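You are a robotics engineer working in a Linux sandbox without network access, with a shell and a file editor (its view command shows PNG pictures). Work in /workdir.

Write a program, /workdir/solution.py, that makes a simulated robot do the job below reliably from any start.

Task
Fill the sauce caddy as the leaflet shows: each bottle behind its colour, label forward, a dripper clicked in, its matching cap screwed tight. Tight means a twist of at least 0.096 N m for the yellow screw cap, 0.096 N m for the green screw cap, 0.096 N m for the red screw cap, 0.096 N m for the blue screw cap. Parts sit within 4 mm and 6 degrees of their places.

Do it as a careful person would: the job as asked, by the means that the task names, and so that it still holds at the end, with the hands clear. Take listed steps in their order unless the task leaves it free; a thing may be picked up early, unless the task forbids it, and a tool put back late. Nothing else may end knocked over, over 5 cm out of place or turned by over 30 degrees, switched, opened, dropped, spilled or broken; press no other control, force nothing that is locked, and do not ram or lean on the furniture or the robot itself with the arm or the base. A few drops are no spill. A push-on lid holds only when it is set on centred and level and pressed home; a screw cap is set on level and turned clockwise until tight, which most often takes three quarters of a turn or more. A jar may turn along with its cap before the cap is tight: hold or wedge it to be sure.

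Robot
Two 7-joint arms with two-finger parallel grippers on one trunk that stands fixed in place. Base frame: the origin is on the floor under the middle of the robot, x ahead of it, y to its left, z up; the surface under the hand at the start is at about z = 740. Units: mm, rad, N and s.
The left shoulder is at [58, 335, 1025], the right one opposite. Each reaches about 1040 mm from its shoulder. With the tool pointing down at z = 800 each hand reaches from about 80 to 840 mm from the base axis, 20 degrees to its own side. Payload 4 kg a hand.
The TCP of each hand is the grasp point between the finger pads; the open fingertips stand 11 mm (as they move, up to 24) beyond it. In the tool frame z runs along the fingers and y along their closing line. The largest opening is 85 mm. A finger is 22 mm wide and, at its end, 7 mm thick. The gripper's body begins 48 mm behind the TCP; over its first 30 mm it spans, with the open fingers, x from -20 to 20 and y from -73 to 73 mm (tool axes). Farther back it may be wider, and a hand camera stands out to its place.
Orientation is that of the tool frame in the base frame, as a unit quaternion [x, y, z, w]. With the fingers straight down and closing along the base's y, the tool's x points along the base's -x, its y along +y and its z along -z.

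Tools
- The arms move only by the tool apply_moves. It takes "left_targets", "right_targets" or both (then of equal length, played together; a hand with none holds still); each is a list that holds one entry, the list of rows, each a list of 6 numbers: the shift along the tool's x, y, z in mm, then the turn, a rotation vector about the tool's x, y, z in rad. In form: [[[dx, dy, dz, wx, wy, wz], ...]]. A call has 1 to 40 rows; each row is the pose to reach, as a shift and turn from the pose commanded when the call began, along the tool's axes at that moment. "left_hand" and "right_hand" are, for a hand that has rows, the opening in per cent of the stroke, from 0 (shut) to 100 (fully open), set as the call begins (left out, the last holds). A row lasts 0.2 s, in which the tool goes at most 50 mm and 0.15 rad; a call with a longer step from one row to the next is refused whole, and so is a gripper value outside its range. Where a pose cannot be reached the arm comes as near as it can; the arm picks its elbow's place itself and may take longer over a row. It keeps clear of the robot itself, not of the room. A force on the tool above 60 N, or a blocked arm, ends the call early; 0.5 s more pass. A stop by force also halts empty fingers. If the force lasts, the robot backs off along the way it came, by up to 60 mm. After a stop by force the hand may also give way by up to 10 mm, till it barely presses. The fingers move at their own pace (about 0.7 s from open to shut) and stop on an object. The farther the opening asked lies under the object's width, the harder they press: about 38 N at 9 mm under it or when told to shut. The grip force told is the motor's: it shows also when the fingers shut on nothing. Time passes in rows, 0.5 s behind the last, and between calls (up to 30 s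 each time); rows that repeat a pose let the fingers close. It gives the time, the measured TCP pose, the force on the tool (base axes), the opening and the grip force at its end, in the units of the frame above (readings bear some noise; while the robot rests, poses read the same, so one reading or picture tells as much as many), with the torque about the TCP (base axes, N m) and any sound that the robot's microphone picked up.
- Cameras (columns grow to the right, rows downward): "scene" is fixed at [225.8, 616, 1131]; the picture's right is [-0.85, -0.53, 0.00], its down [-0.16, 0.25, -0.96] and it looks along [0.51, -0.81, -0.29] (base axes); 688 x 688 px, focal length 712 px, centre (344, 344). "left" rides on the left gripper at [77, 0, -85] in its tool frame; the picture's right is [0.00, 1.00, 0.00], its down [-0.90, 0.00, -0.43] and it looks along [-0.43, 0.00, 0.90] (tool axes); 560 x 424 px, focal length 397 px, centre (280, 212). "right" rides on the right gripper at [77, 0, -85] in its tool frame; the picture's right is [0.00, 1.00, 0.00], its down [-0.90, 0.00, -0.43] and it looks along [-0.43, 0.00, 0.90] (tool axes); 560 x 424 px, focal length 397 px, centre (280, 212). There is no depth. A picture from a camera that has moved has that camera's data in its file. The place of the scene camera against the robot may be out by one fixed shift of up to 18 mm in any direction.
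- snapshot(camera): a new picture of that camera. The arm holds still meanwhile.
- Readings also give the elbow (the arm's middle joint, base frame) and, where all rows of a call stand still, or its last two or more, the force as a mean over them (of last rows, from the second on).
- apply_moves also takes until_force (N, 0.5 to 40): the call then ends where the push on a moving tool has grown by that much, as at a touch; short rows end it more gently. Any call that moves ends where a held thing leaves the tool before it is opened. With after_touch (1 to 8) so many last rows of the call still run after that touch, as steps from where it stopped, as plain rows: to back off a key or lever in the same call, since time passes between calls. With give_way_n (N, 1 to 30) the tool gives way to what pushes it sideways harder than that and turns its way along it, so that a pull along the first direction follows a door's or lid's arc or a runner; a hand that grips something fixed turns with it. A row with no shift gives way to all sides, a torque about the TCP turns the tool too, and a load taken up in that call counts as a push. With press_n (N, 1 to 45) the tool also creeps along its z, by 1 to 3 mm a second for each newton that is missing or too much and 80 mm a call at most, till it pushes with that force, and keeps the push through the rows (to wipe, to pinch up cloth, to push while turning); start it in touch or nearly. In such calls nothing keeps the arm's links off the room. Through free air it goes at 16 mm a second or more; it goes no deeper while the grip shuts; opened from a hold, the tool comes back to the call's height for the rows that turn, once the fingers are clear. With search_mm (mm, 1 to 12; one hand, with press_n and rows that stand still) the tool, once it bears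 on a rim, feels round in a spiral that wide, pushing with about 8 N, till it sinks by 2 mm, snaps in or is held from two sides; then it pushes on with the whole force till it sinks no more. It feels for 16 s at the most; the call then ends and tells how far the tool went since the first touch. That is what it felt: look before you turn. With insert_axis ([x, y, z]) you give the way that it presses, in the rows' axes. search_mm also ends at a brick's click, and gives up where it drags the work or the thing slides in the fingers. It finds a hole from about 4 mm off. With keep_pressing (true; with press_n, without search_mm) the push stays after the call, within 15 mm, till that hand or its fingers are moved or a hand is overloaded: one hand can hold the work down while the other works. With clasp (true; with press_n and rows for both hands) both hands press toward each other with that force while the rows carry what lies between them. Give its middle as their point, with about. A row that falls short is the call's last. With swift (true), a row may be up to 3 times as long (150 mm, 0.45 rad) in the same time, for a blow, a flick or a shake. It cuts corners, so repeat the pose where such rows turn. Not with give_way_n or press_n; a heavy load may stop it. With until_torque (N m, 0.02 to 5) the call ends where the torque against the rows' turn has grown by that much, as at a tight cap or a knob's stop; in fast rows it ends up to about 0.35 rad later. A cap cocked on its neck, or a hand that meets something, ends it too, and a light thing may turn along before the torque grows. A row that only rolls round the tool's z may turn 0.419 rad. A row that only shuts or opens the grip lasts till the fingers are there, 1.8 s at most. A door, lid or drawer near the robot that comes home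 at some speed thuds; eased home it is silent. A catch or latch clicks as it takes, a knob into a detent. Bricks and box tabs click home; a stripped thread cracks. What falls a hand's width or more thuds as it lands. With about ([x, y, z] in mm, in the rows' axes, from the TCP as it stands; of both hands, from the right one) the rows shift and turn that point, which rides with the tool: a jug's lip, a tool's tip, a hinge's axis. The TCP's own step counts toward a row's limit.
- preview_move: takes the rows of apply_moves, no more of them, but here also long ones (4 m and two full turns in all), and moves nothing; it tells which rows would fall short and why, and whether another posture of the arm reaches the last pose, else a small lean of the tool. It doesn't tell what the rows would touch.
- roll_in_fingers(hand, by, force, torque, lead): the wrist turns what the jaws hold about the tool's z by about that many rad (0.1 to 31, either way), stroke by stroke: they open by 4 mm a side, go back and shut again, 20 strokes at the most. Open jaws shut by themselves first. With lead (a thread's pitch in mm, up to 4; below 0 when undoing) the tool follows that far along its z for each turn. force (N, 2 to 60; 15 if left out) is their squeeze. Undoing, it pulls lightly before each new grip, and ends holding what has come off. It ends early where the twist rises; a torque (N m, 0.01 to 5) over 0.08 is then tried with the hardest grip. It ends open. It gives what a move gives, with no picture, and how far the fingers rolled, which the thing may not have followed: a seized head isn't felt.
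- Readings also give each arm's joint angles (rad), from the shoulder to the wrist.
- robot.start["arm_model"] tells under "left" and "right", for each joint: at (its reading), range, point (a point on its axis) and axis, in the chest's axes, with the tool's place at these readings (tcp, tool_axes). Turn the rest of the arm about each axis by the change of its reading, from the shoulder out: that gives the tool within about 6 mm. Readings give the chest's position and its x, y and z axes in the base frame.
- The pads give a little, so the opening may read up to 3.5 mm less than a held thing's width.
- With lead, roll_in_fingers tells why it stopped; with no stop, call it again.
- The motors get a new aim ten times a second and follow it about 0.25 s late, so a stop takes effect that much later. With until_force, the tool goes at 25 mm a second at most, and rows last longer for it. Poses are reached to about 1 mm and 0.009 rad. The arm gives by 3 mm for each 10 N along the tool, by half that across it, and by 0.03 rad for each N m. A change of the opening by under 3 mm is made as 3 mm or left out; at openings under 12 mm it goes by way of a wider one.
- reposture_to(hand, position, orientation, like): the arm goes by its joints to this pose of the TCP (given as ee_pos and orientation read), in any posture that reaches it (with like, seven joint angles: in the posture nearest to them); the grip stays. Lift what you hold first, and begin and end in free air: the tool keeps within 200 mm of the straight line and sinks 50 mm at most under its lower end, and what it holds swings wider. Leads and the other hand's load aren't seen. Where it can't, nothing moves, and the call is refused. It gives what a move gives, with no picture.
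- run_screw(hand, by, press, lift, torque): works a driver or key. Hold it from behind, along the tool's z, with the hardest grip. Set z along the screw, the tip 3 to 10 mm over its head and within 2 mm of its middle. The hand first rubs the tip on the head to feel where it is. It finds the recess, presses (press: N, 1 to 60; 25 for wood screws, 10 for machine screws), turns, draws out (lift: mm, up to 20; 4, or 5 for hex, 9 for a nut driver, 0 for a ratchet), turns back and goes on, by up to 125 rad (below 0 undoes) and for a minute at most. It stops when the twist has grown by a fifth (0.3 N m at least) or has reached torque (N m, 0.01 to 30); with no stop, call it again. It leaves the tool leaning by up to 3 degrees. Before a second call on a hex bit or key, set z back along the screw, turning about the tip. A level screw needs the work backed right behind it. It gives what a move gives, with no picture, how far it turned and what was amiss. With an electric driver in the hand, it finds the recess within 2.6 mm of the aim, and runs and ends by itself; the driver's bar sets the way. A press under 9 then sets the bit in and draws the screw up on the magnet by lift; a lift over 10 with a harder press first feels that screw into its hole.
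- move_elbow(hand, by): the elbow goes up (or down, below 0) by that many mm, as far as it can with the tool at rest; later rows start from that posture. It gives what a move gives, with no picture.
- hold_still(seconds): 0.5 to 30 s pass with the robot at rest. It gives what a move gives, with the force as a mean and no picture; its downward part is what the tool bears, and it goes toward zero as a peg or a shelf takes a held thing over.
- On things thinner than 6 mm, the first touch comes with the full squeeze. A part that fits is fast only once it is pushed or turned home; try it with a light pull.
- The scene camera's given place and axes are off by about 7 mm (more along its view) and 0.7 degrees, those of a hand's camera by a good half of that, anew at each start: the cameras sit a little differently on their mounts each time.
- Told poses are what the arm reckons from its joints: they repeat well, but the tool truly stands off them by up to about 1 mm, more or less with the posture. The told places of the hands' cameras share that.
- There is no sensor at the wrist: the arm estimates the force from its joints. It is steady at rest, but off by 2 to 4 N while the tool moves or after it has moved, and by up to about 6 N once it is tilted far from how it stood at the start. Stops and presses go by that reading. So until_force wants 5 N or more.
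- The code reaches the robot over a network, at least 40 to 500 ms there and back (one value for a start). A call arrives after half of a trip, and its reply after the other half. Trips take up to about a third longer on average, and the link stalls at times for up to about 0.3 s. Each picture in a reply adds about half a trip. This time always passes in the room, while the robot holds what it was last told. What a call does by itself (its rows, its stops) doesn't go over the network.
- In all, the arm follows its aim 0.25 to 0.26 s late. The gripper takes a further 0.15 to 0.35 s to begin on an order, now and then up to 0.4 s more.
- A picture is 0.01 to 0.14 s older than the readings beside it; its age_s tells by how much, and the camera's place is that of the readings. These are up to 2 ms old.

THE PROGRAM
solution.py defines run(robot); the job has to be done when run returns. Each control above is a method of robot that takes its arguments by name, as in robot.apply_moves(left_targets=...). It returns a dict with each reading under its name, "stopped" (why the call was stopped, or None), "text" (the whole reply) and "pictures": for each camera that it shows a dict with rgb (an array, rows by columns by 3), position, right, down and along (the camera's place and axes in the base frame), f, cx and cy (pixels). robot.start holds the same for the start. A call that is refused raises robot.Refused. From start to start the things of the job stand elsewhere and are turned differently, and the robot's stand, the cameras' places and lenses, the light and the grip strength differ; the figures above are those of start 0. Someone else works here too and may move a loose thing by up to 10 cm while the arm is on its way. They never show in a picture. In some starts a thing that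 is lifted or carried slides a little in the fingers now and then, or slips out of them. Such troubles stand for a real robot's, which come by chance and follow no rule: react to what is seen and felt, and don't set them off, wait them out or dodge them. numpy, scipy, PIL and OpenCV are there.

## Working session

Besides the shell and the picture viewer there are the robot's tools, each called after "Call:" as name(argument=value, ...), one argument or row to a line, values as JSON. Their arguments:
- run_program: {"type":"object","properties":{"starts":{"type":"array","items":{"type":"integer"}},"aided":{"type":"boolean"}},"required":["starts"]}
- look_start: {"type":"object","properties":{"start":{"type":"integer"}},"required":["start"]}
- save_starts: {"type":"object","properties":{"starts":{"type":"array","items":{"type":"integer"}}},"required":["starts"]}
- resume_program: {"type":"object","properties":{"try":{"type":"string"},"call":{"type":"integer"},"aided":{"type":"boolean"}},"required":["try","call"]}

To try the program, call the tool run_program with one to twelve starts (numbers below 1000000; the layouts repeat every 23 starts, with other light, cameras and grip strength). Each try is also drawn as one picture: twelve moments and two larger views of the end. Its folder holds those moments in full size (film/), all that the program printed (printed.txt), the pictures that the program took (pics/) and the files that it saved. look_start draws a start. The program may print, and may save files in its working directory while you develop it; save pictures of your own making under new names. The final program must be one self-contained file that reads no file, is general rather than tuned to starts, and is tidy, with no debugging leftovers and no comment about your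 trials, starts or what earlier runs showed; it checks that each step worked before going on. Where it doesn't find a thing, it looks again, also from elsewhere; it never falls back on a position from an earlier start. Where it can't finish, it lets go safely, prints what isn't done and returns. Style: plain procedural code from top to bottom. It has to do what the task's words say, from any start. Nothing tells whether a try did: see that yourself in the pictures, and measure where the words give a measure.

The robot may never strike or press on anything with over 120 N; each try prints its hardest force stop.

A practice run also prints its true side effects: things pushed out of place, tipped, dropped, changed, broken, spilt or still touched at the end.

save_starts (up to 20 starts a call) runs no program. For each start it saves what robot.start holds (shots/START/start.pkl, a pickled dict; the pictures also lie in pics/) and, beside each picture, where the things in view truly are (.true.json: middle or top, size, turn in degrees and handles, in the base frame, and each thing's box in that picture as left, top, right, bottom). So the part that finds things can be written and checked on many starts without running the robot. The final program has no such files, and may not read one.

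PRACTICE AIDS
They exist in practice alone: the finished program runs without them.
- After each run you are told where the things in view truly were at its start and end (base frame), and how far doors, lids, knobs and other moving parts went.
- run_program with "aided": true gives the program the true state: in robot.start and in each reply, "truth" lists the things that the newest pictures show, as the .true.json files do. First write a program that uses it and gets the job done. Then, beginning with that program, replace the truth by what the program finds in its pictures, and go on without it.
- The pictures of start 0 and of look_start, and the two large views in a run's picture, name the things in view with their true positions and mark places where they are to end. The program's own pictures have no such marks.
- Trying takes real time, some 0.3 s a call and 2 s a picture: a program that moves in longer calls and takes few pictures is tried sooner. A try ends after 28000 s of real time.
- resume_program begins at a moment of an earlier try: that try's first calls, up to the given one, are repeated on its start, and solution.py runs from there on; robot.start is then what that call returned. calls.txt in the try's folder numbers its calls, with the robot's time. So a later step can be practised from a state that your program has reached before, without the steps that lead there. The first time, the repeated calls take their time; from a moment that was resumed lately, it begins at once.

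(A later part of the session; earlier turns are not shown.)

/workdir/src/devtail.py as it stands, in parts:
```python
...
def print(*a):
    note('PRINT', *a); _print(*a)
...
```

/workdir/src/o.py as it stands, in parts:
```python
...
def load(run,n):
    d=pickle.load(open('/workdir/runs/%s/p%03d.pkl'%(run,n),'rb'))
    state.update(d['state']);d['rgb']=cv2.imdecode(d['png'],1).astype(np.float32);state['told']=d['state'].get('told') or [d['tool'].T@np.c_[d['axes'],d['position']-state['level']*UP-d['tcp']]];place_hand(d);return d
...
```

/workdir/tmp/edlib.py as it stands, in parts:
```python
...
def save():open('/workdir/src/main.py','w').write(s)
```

Call:
run_program(
  starts=[212,213,214,215,216,217,218,219,220,221,222,223],
)

```text
start 212: the program ran to its end; ended at 1472 s after 846 calls; force stops 0; side effects: none; picture: runs/029_start212/film.png
truly, at the start (base frame, mm): sauce caddy middle [765.0, 10.0, 758.0], turned -90.0 degrees; yellow-label bottle middle [753.0, -296.0, 798.0], turned -61.0 degrees; green-label bottle middle [576.0, -140.0, 798.0], turned -117.0 degrees; red-label bottle middle [758.0, -213.0, 798.0], turned -111.0 degrees; blue-label bottle middle [679.0, -231.0, 798.0], turned -82.0 degrees; white dripper middle [644.0, 134.0, 760.0], turned -5.0 degrees; yellow screw cap middle [548.0, 39.0, 757.0], turned 12.0 degrees; white dripper middle [640.0, 86.0, 760.0], turned -5.0 degrees; green screw cap middle [601.0, -78.0, 757.0], turned 6.0 degrees; white dripper middle [636.0, 39.0, 760.0], turned -5.0 degrees; red screw cap middle [557.0, 136.0, 757.0], turned -1.0 degrees; white dripper middle [632.0, -9.0, 760.0], turned -5.0 degrees; blue screw cap middle [568.0, -25.0, 757.0], turned 15.0 degrees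; dripper stand middle [638.0, 62.0, 748.0], turned -95.0 degrees
truly, at the end (base frame, mm): sauce caddy middle [765.0, 10.0, 758.0], turned -90.0 degrees; yellow-label bottle middle [773.0, 112.0, 808.0], turned -92.0 degrees; green-label bottle middle [773.0, 44.0, 808.0], turned -92.0 degrees; red-label bottle middle [773.0, -24.0, 808.0], turned -92.0 degrees; blue-label bottle middle [773.0, -92.0, 808.0], turned -92.0 degrees; white dripper middle [773.0, 112.0, 870.0], turned -20.0 degrees; yellow screw cap middle [773.0, 112.0, 869.0], turned 40.0 degrees; green screw cap middle [773.0, 44.0, 869.0], turned 27.0 degrees; white dripper middle [773.0, 44.0, 870.0], turned -38.0 degrees; red screw cap middle [773.0, -24.0, 869.0], turned 21.0 degrees; white dripper middle [773.0, -24.0, 870.0], turned -7.0 degrees; blue screw cap middle [773.0, -92.0, 869.0], turned 46.0 degrees; sauce caddy leaflet middle [993.0, -34.0, 873.0], turned -85.0 degrees; dripper stand middle [638.0, 62.0, 748.0], turned -95.0 degrees
Done: four bottles are in their pockets, with drippers clicked in and caps tight.

start 213: the program ran to its end; ended at 1462 s after 997 calls; force stops 0; side effects: none; picture: runs/029_start213/film.png
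truly, at the start (base frame, mm): sauce caddy middle [770.0, 6.0, 758.0], turned -97.0 degrees; yellow-label bottle middle [714.0, -305.0, 798.0], turned -63.0 degrees; green-label bottle middle [594.0, -187.0, 798.0], turned -88.0 degrees; red-label bottle middle [711.0, -209.0, 798.0], turned -104.0 degrees; blue-label bottle middle [562.0, -250.0, 798.0], turned -100.0 degrees; white dripper middle [633.0, 94.0, 760.0], turned 7.0 degrees; yellow screw cap middle [574.0, 51.0, 757.0], turned -9.0 degrees; white dripper middle [640.0, 47.0, 760.0], turned 7.0 degrees; green screw cap middle [612.0, -117.0, 757.0], turned -3.0 degrees; white dripper middle [646.0, -1.0, 760.0], turned 7.0 degrees; red screw cap middle [570.0, 116.0, 757.0], turned 2.0 degrees; white dripper middle [652.0, -49.0, 760.0], turned 7.0 degrees; blue screw cap middle [550.0, -28.0, 757.0], turned 0.0 degrees; dripper stand middle [643.0, 23.0, 748.0], turned -83.0 degrees
truly, at the end (base frame, mm): sauce caddy middle [770.0, 6.0, 758.0], turned -97.0 degrees; yellow-label bottle middle [790.0, 107.0, 808.0], turned -99.0 degrees; green-label bottle middle [782.0, 39.0, 808.0], turned -99.0 degrees; red-label bottle middle [774.0, -29.0, 808.0], turned -99.0 degrees; blue-label bottle middle [766.0, -96.0, 808.0], turned -99.0 degrees; white dripper middle [790.0, 107.0, 870.0], turned -1.0 degrees; yellow screw cap middle [790.0, 107.0, 869.0], turned 11.0 degrees; white dripper middle [766.0, -96.0, 870.0], turned -6.0 degrees; green screw cap middle [782.0, 39.0, 869.0], turned 26.0 degrees; white dripper middle [782.0, 39.0, 870.0], turned -4.0 degrees; red screw cap middle [774.0, -29.0, 869.0], turned 10.0 degrees; white dripper middle [774.0, -29.0, 870.0], turned -4.0 degrees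; blue screw cap middle [766.0, -96.0, 869.0], turned 25.0 degrees; dripper stand middle [643.0, 23.0, 748.0], turned -83.0 degrees; sauce caddy leaflet middle [996.0, -74.0, 873.0], turned -90.0 degrees
Trying again: the neck slipped out of the fingers
Trying again: the red cap has slid in the fingers and may not be level
Done: four bottles are in their pockets, with drippers clicked in and caps tight.

start 214: the program ran to its end; ended at 1543 s after 924 calls; force stops 0; side effects: none; picture: runs/029_start214/film.png
truly, at the start (base frame, mm): sauce caddy middle [792.0, 12.0, 758.0], turned -79.0 degrees; yellow-label bottle middle [731.0, -255.0, 798.0], turned -85.0 degrees; green-label bottle middle [569.0, -131.0, 798.0], turned -116.0 degrees; red-label bottle middle [658.0, -205.0, 798.0], turned -69.0 degrees; blue-label bottle middle [731.0, -316.0, 798.0], turned -94.0 degrees; white dripper middle [646.0, 90.0, 760.0], turned 9.0 degrees; yellow screw cap middle [654.0, 158.0, 757.0], turned 13.0 degrees; white dripper middle [654.0, 43.0, 760.0], turned 9.0 degrees; green screw cap middle [557.0, -68.0, 757.0], turned 13.0 degrees; white dripper middle [661.0, -5.0, 760.0], turned 9.0 degrees; red screw cap middle [548.0, 54.0, 757.0], turned -14.0 degrees; white dripper middle [669.0, -52.0, 760.0], turned 9.0 degrees; blue screw cap middle [652.0, -109.0, 757.0], turned 8.0 degrees; dripper stand middle [658.0, 19.0, 748.0], turned -81.0 degrees
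truly, at the end (base frame, mm): sauce caddy middle [793.0, 11.0, 758.0], turned -79.0 degrees; yellow-label bottle middle [782.0, 113.0, 808.0], turned -82.0 degrees; green-label bottle middle [794.0, 46.0, 808.0], turned -82.0 degrees; red-label bottle middle [807.0, -20.0, 808.0], turned -82.0 degrees; blue-label bottle middle [819.0, -87.0, 808.0], turned -82.0 degrees; white dripper middle [782.0, 113.0, 870.0], turned 11.0 degrees; yellow screw cap middle [782.0, 113.0, 869.0], turned 45.0 degrees; white dripper middle [794.0, 46.0, 870.0], turned 11.0 degrees; green screw cap middle [794.0, 46.0, 869.0], turned 54.0 degrees; white dripper middle [819.0, -87.0, 870.0], turned 15.0 degrees; red screw cap middle [807.0, -20.0, 869.0], turned 24.0 degrees; blue screw cap middle [819.0, -87.0, 869.0], turned 56.0 degrees; sauce caddy leaflet middle [1009.0, -35.0, 873.0], turned -89.0 degrees; dripper stand middle [658.0, 19.0, 748.0], turned -81.0 degrees
The yellow bottle slid in the fingers or did not go into its pocket; taking it anew.
Done: four bottles are in their pockets, with drippers clicked in and caps tight.

start 215: the program ran to its end; ended at 1375 s after 985 calls; force stops 0; side effects: none; picture: runs/029_start215/film.png
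truly, at the start (base frame, mm): sauce caddy middle [766.0, 32.0, 758.0], turned -92.0 degrees; yellow-label bottle middle [723.0, -296.0, 798.0], turned -112.0 degrees; green-label bottle middle [663.0, -141.0, 798.0], turned -80.0 degrees; red-label bottle middle [714.0, -213.0, 798.0], turned -117.0 degrees; blue-label bottle middle [584.0, -295.0, 798.0], turned -62.0 degrees; white dripper middle [640.0, 75.0, 760.0], turned 1.0 degrees; yellow screw cap middle [651.0, 147.0, 757.0], turned 14.0 degrees; white dripper middle [641.0, 27.0, 760.0], turned 1.0 degrees; green screw cap middle [569.0, -85.0, 757.0], turned -38.0 degrees; white dripper middle [642.0, -21.0, 760.0], turned 1.0 degrees; red screw cap middle [549.0, 50.0, 757.0], turned 6.0 degrees; white dripper middle [643.0, -69.0, 760.0], turned 1.0 degrees; blue screw cap middle [571.0, -32.0, 757.0], turned -13.0 degrees; dripper stand middle [641.0, 3.0, 748.0], turned -89.0 degrees
truly, at the end (base frame, mm): sauce caddy middle [766.0, 32.0, 758.0], turned -92.0 degrees; yellow-label bottle middle [778.0, 133.0, 808.0], turned -95.0 degrees; green-label bottle middle [775.0, 65.0, 808.0], turned -95.0 degrees; red-label bottle middle [772.0, -2.0, 808.0], turned -95.0 degrees; blue-label bottle middle [770.0, -70.0, 808.0], turned -95.0 degrees; white dripper middle [778.0, 133.0, 870.0], turned -3.0 degrees; yellow screw cap middle [778.0, 133.0, 869.0], turned 38.0 degrees; white dripper middle [775.0, 65.0, 870.0], turned -4.0 degrees; green screw cap middle [775.0, 65.0, 869.0], turned -26.0 degrees; white dripper middle [772.0, -2.0, 870.0], turned -4.0 degrees; red screw cap middle [772.0, -2.0, 869.0], turned 31.0 degrees; white dripper middle [770.0, -70.0, 870.0], turned 0.0 degrees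; blue screw cap middle [770.0, -70.0, 869.0], turned 16.0 degrees; dripper stand middle [641.0, 3.0, 748.0], turned -89.0 degrees; sauce caddy leaflet middle [989.0, -129.0, 873.0], turned -99.0 degrees
The red bottle slid in the fingers or did not go into its pocket; taking it anew.
Trying again: the green cap has slid in the fingers and may not be level
Done: four bottles are in their pockets, with drippers clicked in and caps tight.

start 216: the program ran to its end; ended at 1374 s after 963 calls; force stops 0; side effects: none; picture: runs/029_start216/film.png
truly, at the start (base frame, mm): sauce caddy middle [777.0, 16.0, 758.0], turned -102.0 degrees; yellow-label bottle middle [725.0, -291.0, 798.0], turned -92.0 degrees; green-label bottle middle [596.0, -157.0, 798.0], turned -127.0 degrees; red-label bottle middle [707.0, -221.0, 798.0], turned -112.0 degrees; blue-label bottle middle [642.0, -313.0, 798.0], turned -92.0 degrees; white dripper middle [648.0, 103.0, 760.0], turned 3.0 degrees; yellow screw cap middle [583.0, 53.0, 757.0], turned 12.0 degrees; white dripper middle [650.0, 56.0, 760.0], turned 3.0 degrees; green screw cap middle [571.0, -76.0, 757.0], turned 27.0 degrees; white dripper middle [652.0, 8.0, 760.0], turned 3.0 degrees; red screw cap middle [584.0, 137.0, 757.0], turned 9.0 degrees; white dripper middle [655.0, -40.0, 760.0], turned 3.0 degrees; blue screw cap middle [588.0, -12.0, 757.0], turned -19.0 degrees; dripper stand middle [651.0, 32.0, 748.0], turned -87.0 degrees
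truly, at the end (base frame, mm): sauce caddy middle [778.0, 16.0, 758.0], turned -102.0 degrees; yellow-label bottle middle [807.0, 114.0, 808.0], turned -105.0 degrees; green-label bottle middle [793.0, 48.0, 808.0], turned -104.0 degrees; red-label bottle middle [778.0, -19.0, 808.0], turned -105.0 degrees; blue-label bottle middle [764.0, -85.0, 808.0], turned -105.0 degrees; white dripper middle [807.0, 114.0, 870.0], turned -8.0 degrees; yellow screw cap middle [807.0, 114.0, 869.0], turned 41.0 degrees; white dripper middle [793.0, 48.0, 870.0], turned -8.0 degrees; green screw cap middle [793.0, 48.0, 869.0], turned 47.0 degrees; white dripper middle [764.0, -85.0, 870.0], turned -13.0 degrees; red screw cap middle [778.0, -19.0, 869.0], turned 19.0 degrees; white dripper middle [778.0, -19.0, 870.0], turned -12.0 degrees; blue screw cap middle [764.0, -85.0, 869.0], turned 0.0 degrees; dripper stand middle [651.0, 31.0, 748.0], turned -87.0 degrees; sauce caddy leaflet middle [990.0, -67.0, 873.0], turned -93.0 degrees
Trying again: the bottle slipped out of the fingers
Trying again: the bottle slipped out of the fingers
Done: four bottles are in their pockets, with drippers clicked in and caps tight.

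start 217: the program ran to its end; ended at 1240 s after 833 calls; force stops 0; side effects: none; picture: runs/029_start217/film.png
truly, at the start (base frame, mm): sauce caddy middle [792.0, 35.0, 758.0], turned -76.0 degrees; yellow-label bottle middle [767.0, -282.0, 798.0], turned -54.0 degrees; green-label bottle middle [616.0, -152.0, 798.0], turned -59.0 degrees; red-label bottle middle [706.0, -194.0, 798.0], turned -60.0 degrees; blue-label bottle middle [595.0, -251.0, 798.0], turned -66.0 degrees; white dripper middle [664.0, 73.0, 760.0], turned 1.0 degrees; yellow screw cap middle [555.0, 47.0, 757.0], turned 29.0 degrees; white dripper middle [665.0, 25.0, 760.0], turned 1.0 degrees; green screw cap middle [574.0, -61.0, 757.0], turned -13.0 degrees; white dripper middle [666.0, -23.0, 760.0], turned 1.0 degrees; red screw cap middle [549.0, 129.0, 757.0], turned -10.0 degrees; white dripper middle [667.0, -71.0, 760.0], turned 1.0 degrees; blue screw cap middle [591.0, -10.0, 757.0], turned -6.0 degrees; dripper stand middle [666.0, 1.0, 748.0], turned -89.0 degrees
truly, at the end (base frame, mm): sauce caddy middle [792.0, 35.0, 758.0], turned -76.0 degrees; yellow-label bottle middle [776.0, 136.0, 808.0], turned -79.0 degrees; green-label bottle middle [792.0, 70.0, 808.0], turned -79.0 degrees; red-label bottle middle [808.0, 4.0, 808.0], turned -79.0 degrees; blue-label bottle middle [824.0, -62.0, 808.0], turned -79.0 degrees; white dripper middle [776.0, 136.0, 870.0], turned 8.0 degrees; yellow screw cap middle [776.0, 136.0, 869.0], turned 69.0 degrees; white dripper middle [792.0, 70.0, 870.0], turned 12.0 degrees; green screw cap middle [792.0, 70.0, 869.0], turned 17.0 degrees; white dripper middle [808.0, 4.0, 870.0], turned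 11.0 degrees; red screw cap middle [808.0, 4.0, 869.0], turned 25.0 degrees; white dripper middle [824.0, -62.0, 870.0], turned 17.0 degrees; blue screw cap middle [824.0, -62.0, 869.0], turned 38.0 degrees; sauce caddy leaflet middle [1001.0, -90.0, 873.0], turned -91.0 degrees; dripper stand middle [666.0, 1.0, 748.0], turned -89.0 degrees
Done: four bottles are in their pockets, with drippers clicked in and caps tight.

start 218: the program ran to its end; ended at 1245 s after 863 calls; force stops 0; side effects: none; picture: runs/029_start218/film.png
truly, at the start (base frame, mm): sauce caddy middle [751.0, 51.0, 758.0], turned -89.0 degrees; yellow-label bottle middle [740.0, -323.0, 798.0], turned -48.0 degrees; green-label bottle middle [606.0, -137.0, 798.0], turned -120.0 degrees; red-label bottle middle [713.0, -153.0, 798.0], turned -98.0 degrees; blue-label bottle middle [622.0, -209.0, 798.0], turned -103.0 degrees; white dripper middle [634.0, 76.0, 760.0], turned -2.0 degrees; yellow screw cap middle [632.0, 145.0, 757.0], turned 16.0 degrees; white dripper middle [633.0, 28.0, 760.0], turned -2.0 degrees; green screw cap middle [552.0, 46.0, 757.0], turned 29.0 degrees; white dripper middle [632.0, -20.0, 760.0], turned -2.0 degrees; red screw cap middle [564.0, 131.0, 757.0], turned 0.0 degrees; white dripper middle [630.0, -68.0, 760.0], turned -2.0 degrees; blue screw cap middle [567.0, -71.0, 757.0], turned -14.0 degrees; dripper stand middle [632.0, 4.0, 748.0], turned -92.0 degrees
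truly, at the end (base frame, mm): sauce caddy middle [751.0, 51.0, 758.0], turned -89.0 degrees; yellow-label bottle middle [758.0, 153.0, 808.0], turned -92.0 degrees; green-label bottle middle [759.0, 85.0, 808.0], turned -92.0 degrees; red-label bottle middle [759.0, 17.0, 808.0], turned -92.0 degrees; blue-label bottle middle [760.0, -51.0, 808.0], turned -92.0 degrees; white dripper middle [758.0, 153.0, 870.0], turned -4.0 degrees; yellow screw cap middle [758.0, 153.0, 869.0], turned 38.0 degrees; white dripper middle [759.0, 85.0, 870.0], turned -9.0 degrees; green screw cap middle [759.0, 85.0, 869.0], turned 56.0 degrees; white dripper middle [759.0, 17.0, 870.0], turned -4.0 degrees; red screw cap middle [759.0, 17.0, 869.0], turned 21.0 degrees; white dripper middle [760.0, -51.0, 870.0], turned -2.0 degrees; blue screw cap middle [760.0, -51.0, 869.0], turned 18.0 degrees; sauce caddy leaflet middle [938.0, -84.0, 873.0], turned -91.0 degrees; dripper stand middle [632.0, 4.0, 748.0], turned -92.0 degrees
Done: four bottles are in their pockets, with drippers clicked in and caps tight.

start 219: the program ran to its end; ended at 1221 s after 842 calls; force stops 0; side effects: none; picture: runs/029_start219/film.png
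truly, at the start (base frame, mm): sauce caddy middle [757.0, 38.0, 758.0], turned -89.0 degrees; yellow-label bottle middle [717.0, -261.0, 798.0], turned -69.0 degrees; green-label bottle middle [554.0, -141.0, 798.0], turned -101.0 degrees; red-label bottle middle [693.0, -187.0, 798.0], turned -94.0 degrees; blue-label bottle middle [762.0, -150.0, 798.0], turned -90.0 degrees; white dripper middle [655.0, 102.0, 760.0], turned -2.0 degrees; yellow screw cap middle [563.0, 64.0, 757.0], turned -1.0 degrees; white dripper middle [653.0, 54.0, 760.0], turned -2.0 degrees; green screw cap middle [630.0, -117.0, 757.0], turned -17.0 degrees; white dripper middle [651.0, 6.0, 760.0], turned -2.0 degrees; red screw cap middle [579.0, 136.0, 757.0], turned 31.0 degrees; white dripper middle [649.0, -42.0, 760.0], turned -2.0 degrees; blue screw cap middle [581.0, 6.0, 757.0], turned 26.0 degrees; dripper stand middle [652.0, 30.0, 748.0], turned -92.0 degrees
truly, at the end (base frame, mm): sauce caddy middle [757.0, 38.0, 758.0], turned -89.0 degrees; yellow-label bottle middle [763.0, 141.0, 808.0], turned -92.0 degrees; green-label bottle middle [764.0, 73.0, 808.0], turned -92.0 degrees; red-label bottle middle [765.0, 5.0, 808.0], turned -92.0 degrees; blue-label bottle middle [766.0, -63.0, 808.0], turned -92.0 degrees; white dripper middle [763.0, 141.0, 870.0], turned -5.0 degrees; yellow screw cap middle [763.0, 141.0, 869.0], turned 30.0 degrees; white dripper middle [764.0, 73.0, 870.0], turned -11.0 degrees; green screw cap middle [764.0, 73.0, 869.0], turned 20.0 degrees; white dripper middle [765.0, 5.0, 870.0], turned -3.0 degrees; red screw cap middle [765.0, 5.0, 869.0], turned 52.0 degrees; white dripper middle [766.0, -63.0, 870.0], turned -3.0 degrees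; blue screw cap middle [766.0, -63.0, 869.0], turned 53.0 degrees; dripper stand middle [652.0, 30.0, 748.0], turned -92.0 degrees; sauce caddy leaflet middle [981.0, -57.0, 873.0], turned -86.0 degrees
Done: four bottles are in their pockets, with drippers clicked in and caps tight.

start 220: the program ran to its end; ended at 1740 s after 1173 calls; force stops 0; side effects: none; picture: runs/029_start220/film.png
truly, at the start (base frame, mm): sauce caddy middle [775.0, 9.0, 758.0], turned -80.0 degrees; yellow-label bottle middle [773.0, -293.0, 798.0], turned -90.0 degrees; green-label bottle middle [642.0, -143.0, 798.0], turned -78.0 degrees; red-label bottle middle [741.0, -187.0, 798.0], turned -99.0 degrees; blue-label bottle middle [673.0, -317.0, 798.0], turned -82.0 degrees; white dripper middle [644.0, 128.0, 760.0], turned -5.0 degrees; yellow screw cap middle [560.0, 63.0, 757.0], turned -5.0 degrees; white dripper middle [640.0, 80.0, 760.0], turned -5.0 degrees; green screw cap middle [638.0, -78.0, 757.0], turned -6.0 degrees; white dripper middle [636.0, 32.0, 760.0], turned -5.0 degrees; red screw cap middle [547.0, 117.0, 757.0], turned 6.0 degrees; white dripper middle [632.0, -16.0, 760.0], turned -5.0 degrees; blue screw cap middle [582.0, -102.0, 757.0], turned 26.0 degrees; dripper stand middle [638.0, 56.0, 748.0], turned -95.0 degrees
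truly, at the end (base frame, mm): sauce caddy middle [775.0, 9.0, 758.0], turned -80.0 degrees; yellow-label bottle middle [765.0, 111.0, 808.0], turned -82.0 degrees; green-label bottle middle [777.0, 44.0, 808.0], turned -82.0 degrees; red-label bottle middle [646.0, -137.0, 761.0], turned -175.0 degrees; blue-label bottle middle [802.0, -90.0, 808.0], turned -82.0 degrees; white dripper middle [765.0, 111.0, 870.0], turned -3.0 degrees; yellow screw cap middle [765.0, 111.0, 869.0], turned -3.0 degrees; white dripper middle [777.0, 44.0, 870.0], turned 10.0 degrees; green screw cap middle [777.0, 44.0, 869.0], turned 40.0 degrees; white dripper middle [636.0, 32.0, 760.0], turned -5.0 degrees; red screw cap middle [547.0, 117.0, 757.0], turned 6.0 degrees; white dripper middle [802.0, -90.0, 870.0], turned 2.0 degrees; blue screw cap middle [802.0, -90.0, 869.0], turned 71.0 degrees; sauce caddy leaflet middle [1018.0, -22.0, 873.0], turned -91.0 degrees; dripper stand middle [638.0, 56.0, 748.0], turned -95.0 degrees
Trying again: the bottle slipped out of the fingers
Trying again: no bottle was found
Trying again: no bottle was found
Trying again: no bottle was found
Trying again: no bottle was found
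Trying again: no bottle was found
Trying again: no bottle was found
Trying again: no bottle was found
Trying again: no bottle was found
Trying again: no bottle was found
Trying again: no bottle was found
Trying again: no bottle was found
Trying again: no bottle was found
Trying again: no bottle was found
Trying again: no bottle was found
Trying again: no bottle was found
Trying again: the arm fell short of its aim
While letting go: the arm fell short of its aim
Trying again: the blue cap has slid in the fingers and may not be level
Not done: the red bottle got no further than 'loose'.

start 221: the program ran to its end; ended at 1528 s after 886 calls; force stops 0; side effects: none; picture: runs/029_start221/film.png
truly, at the start (base frame, mm): sauce caddy middle [768.0, 1.0, 758.0], turned -87.0 degrees; yellow-label bottle middle [783.0, -260.0, 798.0], turned -86.0 degrees; green-label bottle middle [602.0, -178.0, 798.0], turned -83.0 degrees; red-label bottle middle [678.0, -196.0, 798.0], turned -71.0 degrees; blue-label bottle middle [640.0, -274.0, 798.0], turned -105.0 degrees; white dripper middle [662.0, 74.0, 760.0], turned -1.0 degrees; yellow screw cap middle [572.0, 59.0, 757.0], turned -1.0 degrees; white dripper middle [662.0, 26.0, 760.0], turned -1.0 degrees; green screw cap middle [561.0, -60.0, 757.0], turned 10.0 degrees; white dripper middle [661.0, -22.0, 760.0], turned -1.0 degrees; red screw cap middle [585.0, 148.0, 757.0], turned -17.0 degrees; white dripper middle [661.0, -70.0, 760.0], turned -1.0 degrees; blue screw cap middle [600.0, 4.0, 757.0], turned -3.0 degrees; dripper stand middle [661.0, 2.0, 748.0], turned -91.0 degrees
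truly, at the end (base frame, mm): sauce caddy middle [768.0, 1.0, 758.0], turned -87.0 degrees; yellow-label bottle middle [771.0, 103.0, 808.0], turned -89.0 degrees; green-label bottle middle [775.0, 36.0, 808.0], turned -90.0 degrees; red-label bottle middle [778.0, -32.0, 808.0], turned -90.0 degrees; blue-label bottle middle [781.0, -100.0, 808.0], turned -90.0 degrees; white dripper middle [771.0, 103.0, 870.0], turned -1.0 degrees; yellow screw cap middle [771.0, 103.0, 869.0], turned 29.0 degrees; white dripper middle [775.0, 36.0, 870.0], turned 0.0 degrees; green screw cap middle [775.0, 36.0, 869.0], turned 43.0 degrees; white dripper middle [778.0, -32.0, 870.0], turned -1.0 degrees; red screw cap middle [778.0, -32.0, 869.0], turned 7.0 degrees; white dripper middle [781.0, -100.0, 870.0], turned 4.0 degrees; blue screw cap middle [781.0, -100.0, 869.0], turned 31.0 degrees; sauce caddy leaflet middle [966.0, -63.0, 873.0], turned -93.0 degrees; dripper stand middle [661.0, 2.0, 748.0], turned -91.0 degrees
The blue bottle slid in the fingers or did not go into its pocket; taking it anew.
Done: four bottles are in their pockets, with drippers clicked in and caps tight.

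start 222: the program ran to its end; ended at 1305 s after 937 calls; force stops 0; side effects: none; picture: runs/029_start222/film.png
truly, at the start (base frame, mm): sauce caddy middle [780.0, 33.0, 758.0], turned -96.0 degrees; yellow-label bottle middle [747.0, -251.0, 798.0], turned -95.0 degrees; green-label bottle middle [648.0, -142.0, 798.0], turned -128.0 degrees; red-label bottle middle [654.0, -209.0, 798.0], turned -89.0 degrees; blue-label bottle middle [666.0, -278.0, 798.0], turned -105.0 degrees; white dripper middle [657.0, 118.0, 760.0], turned -7.0 degrees; yellow screw cap middle [567.0, 53.0, 757.0], turned 15.0 degrees; white dripper middle [651.0, 71.0, 760.0], turned -7.0 degrees; green screw cap middle [572.0, -130.0, 757.0], turned 24.0 degrees; white dripper middle [646.0, 23.0, 760.0], turned -7.0 degrees; red screw cap middle [579.0, 146.0, 757.0], turned 16.0 degrees; white dripper middle [640.0, -24.0, 760.0], turned -7.0 degrees; blue screw cap middle [536.0, -14.0, 757.0], turned 1.0 degrees; dripper stand middle [649.0, 47.0, 748.0], turned -97.0 degrees
truly, at the end (base frame, mm): sauce caddy middle [780.0, 33.0, 758.0], turned -96.0 degrees; yellow-label bottle middle [798.0, 134.0, 808.0], turned -98.0 degrees; green-label bottle middle [791.0, 66.0, 808.0], turned -98.0 degrees; red-label bottle middle [784.0, -2.0, 808.0], turned -98.0 degrees; blue-label bottle middle [778.0, -69.0, 808.0], turned -98.0 degrees; white dripper middle [798.0, 134.0, 870.0], turned -5.0 degrees; yellow screw cap middle [798.0, 134.0, 869.0], turned 38.0 degrees; white dripper middle [791.0, 66.0, 870.0], turned -6.0 degrees; green screw cap middle [791.0, 66.0, 869.0], turned 53.0 degrees; white dripper middle [784.0, -2.0, 870.0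], turned -16.0 degrees; red screw cap middle [784.0, -2.0, 869.0], turned 31.0 degrees; white dripper middle [778.0, -69.0, 870.0], turned -11.0 degrees; blue screw cap middle [778.0, -69.0, 869.0], turned 21.0 degrees; sauce caddy leaflet middle [983.0, -141.0, 873.0], turned -86.0 degrees; dripper stand middle [649.0, 47.0, 748.0], turned -97.0 degrees
Done: four bottles are in their pockets, with drippers clicked in and caps tight.

start 223: the program ran to its end; ended at 1230 s after 853 calls; force stops 0; side effects: none; picture: runs/029_start223/film.png
truly, at the start (base frame, mm): sauce caddy middle [789.0, 20.0, 758.0], turned -99.0 degrees; yellow-label bottle middle [761.0, -283.0, 798.0], turned -105.0 degrees; green-label bottle middle [650.0, -138.0, 798.0], turned -131.0 degrees; red-label bottle middle [718.0, -203.0, 798.0], turned -89.0 degrees; blue-label bottle middle [606.0, -255.0, 798.0], turned -93.0 degrees; white dripper middle [654.0, 140.0, 760.0], turned 7.0 degrees; yellow screw cap middle [575.0, 66.0, 757.0], turned 10.0 degrees; white dripper middle [660.0, 92.0, 760.0], turned 7.0 degrees; green screw cap middle [569.0, -66.0, 757.0], turned 17.0 degrees; white dripper middle [666.0, 45.0, 760.0], turned 7.0 degrees; red screw cap middle [581.0, 121.0, 757.0], turned 6.0 degrees; white dripper middle [672.0, -3.0, 760.0], turned 7.0 degrees; blue screw cap middle [570.0, -7.0, 757.0], turned -16.0 degrees; dripper stand middle [663.0, 69.0, 748.0], turned -83.0 degrees
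truly, at the end (base frame, mm): sauce caddy middle [789.0, 20.0, 758.0], turned -99.0 degrees; yellow-label bottle middle [812.0, 119.0, 808.0], turned -101.0 degrees; green-label bottle middle [802.0, 52.0, 808.0], turned -101.0 degrees; red-label bottle middle [791.0, -15.0, 808.0], turned -101.0 degrees; blue-label bottle middle [781.0, -82.0, 808.0], turned -101.0 degrees; white dripper middle [781.0, -82.0, 870.0], turned -9.0 degrees; yellow screw cap middle [812.0, 119.0, 869.0], turned 3.0 degrees; white dripper middle [812.0, 119.0, 870.0], turned -1.0 degrees; green screw cap middle [802.0, 52.0, 869.0], turned 40.0 degrees; white dripper middle [802.0, 52.0, 870.0], turned -1.0 degrees; red screw cap middle [791.0, -15.0, 869.0], turned 18.0 degrees; white dripper middle [791.0, -15.0, 870.0], turned -6.0 degrees; blue screw cap middle [781.0, -82.0, 869.0], turned 2.0 degrees; sauce caddy leaflet middle [1001.0, -103.0, 873.0], turned -86.0 degrees; dripper stand middle [663.0, 69.0, 748.0], turned -83.0 degrees
Done: four bottles are in their pockets, with drippers clicked in and caps tight.
```

View /workdir/runs/029_start220/film.png

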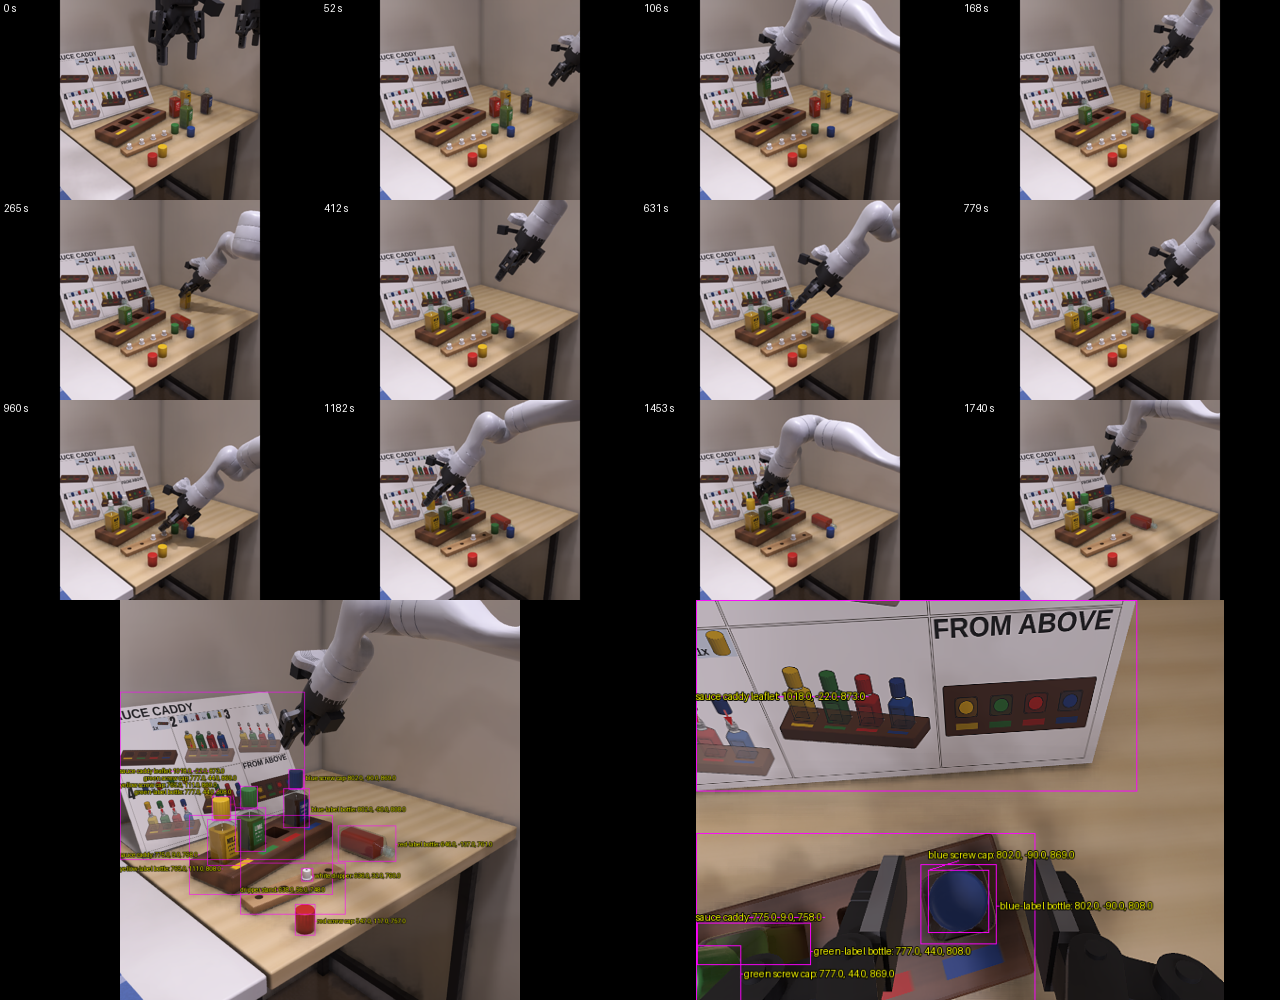

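```bash
cd /workdir; sed -n 1,260p runs/029_start220/calls.txt | awk '{printf "%s %s %s | ", $1,$2,substr($4,1,5)} NR%8==0{print ""}'; ls runs/029_start220/pics | grep png | head -60 | tr '\n' ' '
```

```text
1 2.7 apply | 2 4.6 apply | 3 6.6 apply | 4 8.3 move_ | 5 9.7 apply | 6 11.0 apply | 7 12.3 apply | 8 12.5 snaps | 
9 14.3 apply | 10 14.6 snaps | 11 16.2 apply | 12 17.7 apply | 13 17.9 snaps | 14 19.6 apply | 15 21.2 apply | 16 21.5 snaps | 
17 22.9 apply | 18 24.2 apply | 19 24.4 snaps | 20 26.1 apply | 21 27.6 apply | 22 27.8 snaps | 23 33.0 apply | 24 34.5 apply | 
25 36.0 move_ | 26 36.2 snaps | 27 37.4 apply | 28 38.7 apply | 29 39.0 snaps | 30 40.6 apply | 31 42.1 apply | 32 42.3 snaps | 
33 45.9 apply | 34 47.5 apply | 35 49.0 apply | 36 49.2 snaps | 37 50.7 apply | 38 52.0 apply | 39 52.2 snaps | 40 53.8 apply | 
41 55.3 apply | 42 56.6 apply | 43 56.8 snaps | 44 58.3 apply | 45 59.6 apply | 46 59.9 snaps | 47 61.3 apply | 48 62.6 apply | 
49 63.9 apply | 50 64.2 snaps | 51 65.7 apply | 52 67.0 apply | 53 67.2 snaps | 54 68.8 apply | 55 71.3 apply | 56 71.5 snaps | 
57 73.8 apply | 58 75.1 apply | 59 75.3 snaps | 60 77.2 apply | 61 78.7 apply | 62 80.2 apply | 63 81.7 apply | 64 81.9 snaps | 
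65 83.8 apply | 66 85.3 apply | 67 85.5 snaps | 68 86.9 apply | 69 91.0 apply | 70 92.1 apply | 71 93.2 apply | 72 93.5 snaps | 
73 95.7 apply | 74 95.9 snaps | 75 98.9 apply | 76 99.1 snaps | 77 100.6 apply | 78 102.1 apply | 79 102.3 snaps | 80 104.0 apply | 
81 105.8 apply | 82 110.1 apply | 83 111.2 apply | 84 112.5 apply | 85 116.3 apply | 86 118.0 apply | 87 119.3 apply | 88 120.6 apply | 
89 122.2 apply | 90 122.5 snaps | 91 124.1 apply | 92 124.3 snaps | 93 126.0 apply | 94 127.4 apply | 95 127.6 snaps | 96 129.0 apply | 
97 133.1 apply | 98 134.4 apply | 99 135.5 apply | 100 135.7 snaps | 101 137.8 apply | 102 138.0 snaps | 103 139.8 apply | 104 141.3 apply | 
105 142.8 apply | 106 144.3 apply | 107 144.5 snaps | 108 146.9 apply | 109 147.1 snaps | 110 149.5 apply | 111 151.0 apply | 112 151.2 snaps | 
113 152.8 apply | 114 154.3 apply | 115 154.6 snaps | 116 156.8 apply | 117 158.1 apply | 118 158.3 snaps | 119 159.9 apply | 120 161.4 apply | 
121 161.7 snaps | 122 168.3 apply | 123 169.8 apply | 124 171.4 apply | 125 171.9 snaps | 126 173.4 apply | 127 174.7 apply | 128 174.9 snaps | 
129 177.1 apply | 130 178.4 apply | 131 179.8 apply | 132 180.0 snaps | 133 181.5 apply | 134 182.9 apply | 135 183.2 snaps | 136 184.8 apply | 
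137 186.3 apply | 138 187.8 apply | 139 189.3 apply | 140 190.9 apply | 141 191.1 snaps | 142 192.7 apply | 143 194.8 apply | 144 196.1 apply | 
145 196.3 snaps | 146 197.9 apply | 147 198.1 snaps | 148 199.6 apply | 149 200.9 apply | 150 201.1 snaps | 151 202.7 apply | 152 204.0 apply | 
153 205.3 apply | 154 205.5 snaps | 155 206.9 apply | 156 211.0 apply | 157 212.1 apply | 158 213.4 apply | 159 213.6 snaps | 160 215.8 apply | 
161 216.0 snaps | 162 219.2 apply | 163 219.4 snaps | 164 221.9 apply | 165 223.5 apply | 166 223.8 snaps | 167 225.5 apply | 168 227.2 apply | 
169 231.3 apply | 170 232.6 apply | 171 233.7 apply | 172 237.6 apply | 173 238.9 apply | 174 240.2 apply | 175 242.3 apply | 176 243.9 apply | 
177 244.1 snaps | 178 245.6 apply | 179 246.9 apply | 180 249.1 apply | 181 249.3 snaps | 182 251.2 apply | 183 253.4 apply | 184 254.9 apply | 
185 256.5 apply | 186 256.7 snaps | 187 258.2 apply | 188 262.3 apply | 189 263.6 apply | 190 264.7 apply | 191 265.0 snaps | 192 266.9 apply | 
193 267.1 snaps | 194 270.1 apply | 195 270.4 snaps | 196 272.2 apply | 197 274.5 apply | 198 276.0 apply | 199 277.5 apply | 200 279.1 apply | 
201 279.3 snaps | 202 281.8 apply | 203 283.4 apply | 204 287.6 apply | 205 288.8 apply | 206 289.9 apply | 207 293.7 apply | 208 295.7 apply | 
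209 297.0 apply | 210 299.1 apply | 211 300.4 apply | 212 302.0 apply | 213 302.2 snaps | 214 304.0 apply | 215 305.6 apply | 216 307.2 apply | 
217 308.7 apply | 218 310.4 apply | 219 310.6 snaps | 220 313.0 apply | 221 313.2 snaps | 222 315.6 apply | 223 317.1 apply | 224 317.3 snaps | 
225 319.0 apply | 226 320.5 apply | 227 320.7 snaps | 228 322.3 apply | 229 323.7 apply | 230 324.0 snaps | 231 325.6 apply | 232 327.8 apply | 
233 328.1 snaps | 234 333.8 apply | 235 335.9 apply | 236 337.2 apply | 237 337.4 snaps | 238 339.0 apply | 239 341.1 apply | 240 342.4 apply | 
241 342.6 snaps | 242 344.0 apply | 243 345.6 apply | 244 347.1 apply | 245 347.4 snaps | 246 349.1 apply | 247 349.4 snaps | 248 351.0 apply | 
249 352.5 apply | 250 352.7 snaps | 251 355.1 apply | 252 356.6 apply | 253 356.9 snaps | 254 358.4 apply | 255 359.9 apply | 256 360.1 snaps | 
257 362.5 apply | 258 364.0 apply | 259 364.2 snaps | 260 370.0 apply | 000_left.png 000_right.png 000_scene.png 010_right.png 012_right.png 016_right.png 019_right.png 023_right.png 026_right.png 031_right.png 035_right.png 038_right.png 043_right.png 047_right.png 051_right.png 055_right.png 060_right.png 063_right.png 067_right.png 070_right.png 076_right.png 080_right.png 086_right.png 088_right.png 091_right.png 094_right.png 1069_right.png 1075_right.png 1080_right.png 1082_right.png 108_right.png 1091_right.png 1105_right.png 1108_right.png 110_right.png 1111_right.png 1114_right.png 1117_right.png 1120_right.png 1126_right.png 1133_right.png 1138_right.png 1140_right.png 1148_right.png 114_right.png 120_right.png 122_right.png 128_right.png 130_right.png 134_right.png 137_right.png 141_right.png 144_right.png 149_right.png 152_right.png 157_right.png 160_right.png 167_right.png 171_right.png 174_right.png 
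```

```bash
cd /workdir; python - <<'EOF'
import pickle,glob,numpy as np
from PIL import Image
d=pickle.load(open(sorted(glob.glob('shots/*/start.pkl'))[0],'rb'))
for j in d['arm_model']['right']['joints'] if 'joints' in d['arm_model']['right'] else [d['arm_model']['right']]: print(j)
import os
fs=sorted([f for f in os.listdir('runs/029_start220/pics') if f.endswith('right.png')],key=lambda f:int(f.split('_')[0]))
print(fs[22:40])
sel=[f for f in fs if 118<=int(f.split('_')[0])<=145][:6]
im=Image.new('RGB',(560*3,424*2))
for i,f in enumerate(sel): im.paste(Image.open('runs/029_start220/pics/'+f),(560*(i%3),424*(i//3)))
im.save('tmp/a.png');print(sel)
EOF
cat notes.txt | head -20; ls shots | tr '\n' ' '; python -c "
import json,glob
f=sorted(glob.glob('/workdir/shots/*/pics/*scene.true.json'))[0];print(json.dumps(json.load(open(f)))[:1500])"
```

```text
{'at': [-0.12846, 0.56339, -0.77929, 1.40132, 0.39619, 1.33745, 2.4754], 'range': [[-3.05433, 3.05433], [-2.19911, 2.19911], [-3.05433, 3.05433], [0.03491, 2.53073], [-3.05433, 3.05433], [-2.04204, 2.04204], [-3.05433, 3.05433]], 'point': [[60.0, -330.0, -128.4], [59.3, -335.3, 0.0], [169.9, -356.0, 177.9], [278.2, -365.4, 358.1], [434.6, -235.5, 312.2], [515.7, -171.9, 287.6], [515.5, -171.8, 120.2]], 'axis': [[0.0, 0.0, 1.0], [0.128, 0.9918, 0.0], [-0.5296, 0.0684, -0.8455], [-0.4982, 0.7817, 0.3753], [-0.766, -0.5995, 0.2319], [-0.6164, 0.7875, -0.0002], [0.0004, 0.0006, 1.0]], 'slides': [False, False, False, False, False, False, False], 'tcp': [515.4, -171.9, -21.9], 'tool_axes': [[-1.0, 0.0022, 0.0004], [0.0022, 1.0, -0.0006], [-0.0004, -0.0006, -1.0]]}
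['091_right.png', '094_right.png', '108_right.png', '110_right.png', '114_right.png', '120_right.png', '122_right.png', '128_right.png', '130_right.png', '134_right.png', '137_right.png', '141_right.png', '144_right.png', '149_right.png', '152_right.png', '157_right.png', '160_right.png', '167_right.png']
['120_right.png', '122_right.png', '128_right.png', '130_right.png', '134_right.png', '137_right.png']
0 1 10 11 12 13 14 15 16 17 18 19 2 20 21 22 3 4 5 6 7 8 9 {"time_s": 0.0, "things": [{"name": "sauce caddy", "centre": [804.0, 36.0, 758.0], "size": [290.0, 110.0, 36.0], "yaw": -92.0, "tilt": 0, "foot_top_z": [740.0, 776.0], "box": [60, 376, 299, 502]}, {"name": "yellow-label bottle", "centre": [731.0, -277.0, 798.0], "size": [42.0, 42.0, 116.0], "yaw": -76.0, "tilt": 0, "foot_top_z": [740.0, 856.0], "box": [357, 306, 390, 384]}, {"name": "green-label bottle", "centre": [642.0, -189.0, 798.0], "size": [42.0, 42.0, 116.0], "yaw": -106.0, "tilt": 0, "foot_top_z": [740.0, 856.0], "box": [377, 329, 417, 418]}, {"name": "red-label bottle", "centre": [758.0, -201.0, 798.0], "size": [42.0, 42.0, 116.0], "yaw": -66.0, "tilt": 0, "foot_top_z": [740.0, 856.0], "box": [314, 314, 346, 398]}, {"name": "blue-label bottle", "centre": [663.0, -316.0, 798.0], "size": [42.0, 42.0, 116.0], "yaw": -108.0, "tilt": 0, "foot_top_z": [740.0, 856.0], "box": [407, 307, 444, 387]}, {"name": "white dripper", "centre": [640.0, 30.0, 760.0], "size": [19.0, 19.0, 24.0], "yaw": 17.0, "tilt": 0, "foot_top_z": [748.0, 772.0], "box": [295, 447, 312, 466]}, {"name": "yellow screw cap", "centre": [572.0, 40.0, 757.0], "size": [29.0, 29.0, 34.0], "yaw": 6.0, "tilt": 0, "foot_top_z": [740.0, 774.0], "box": [337, 461, 365, 502]}, {"name": "white dripper", "centre": [654.0, -16.0, 760.0], "size": [19.0, 19.0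, 24.0], "yaw": 17.0, "tilt": 0, "foot_top_z": [748.0, 772.0], "box": [309, 430, 325, 448]}, {"name": "green screw cap", "centre": [564.0, -133.0, 757.0], "size": [29.cat: notes.txt: No such file or directory
```

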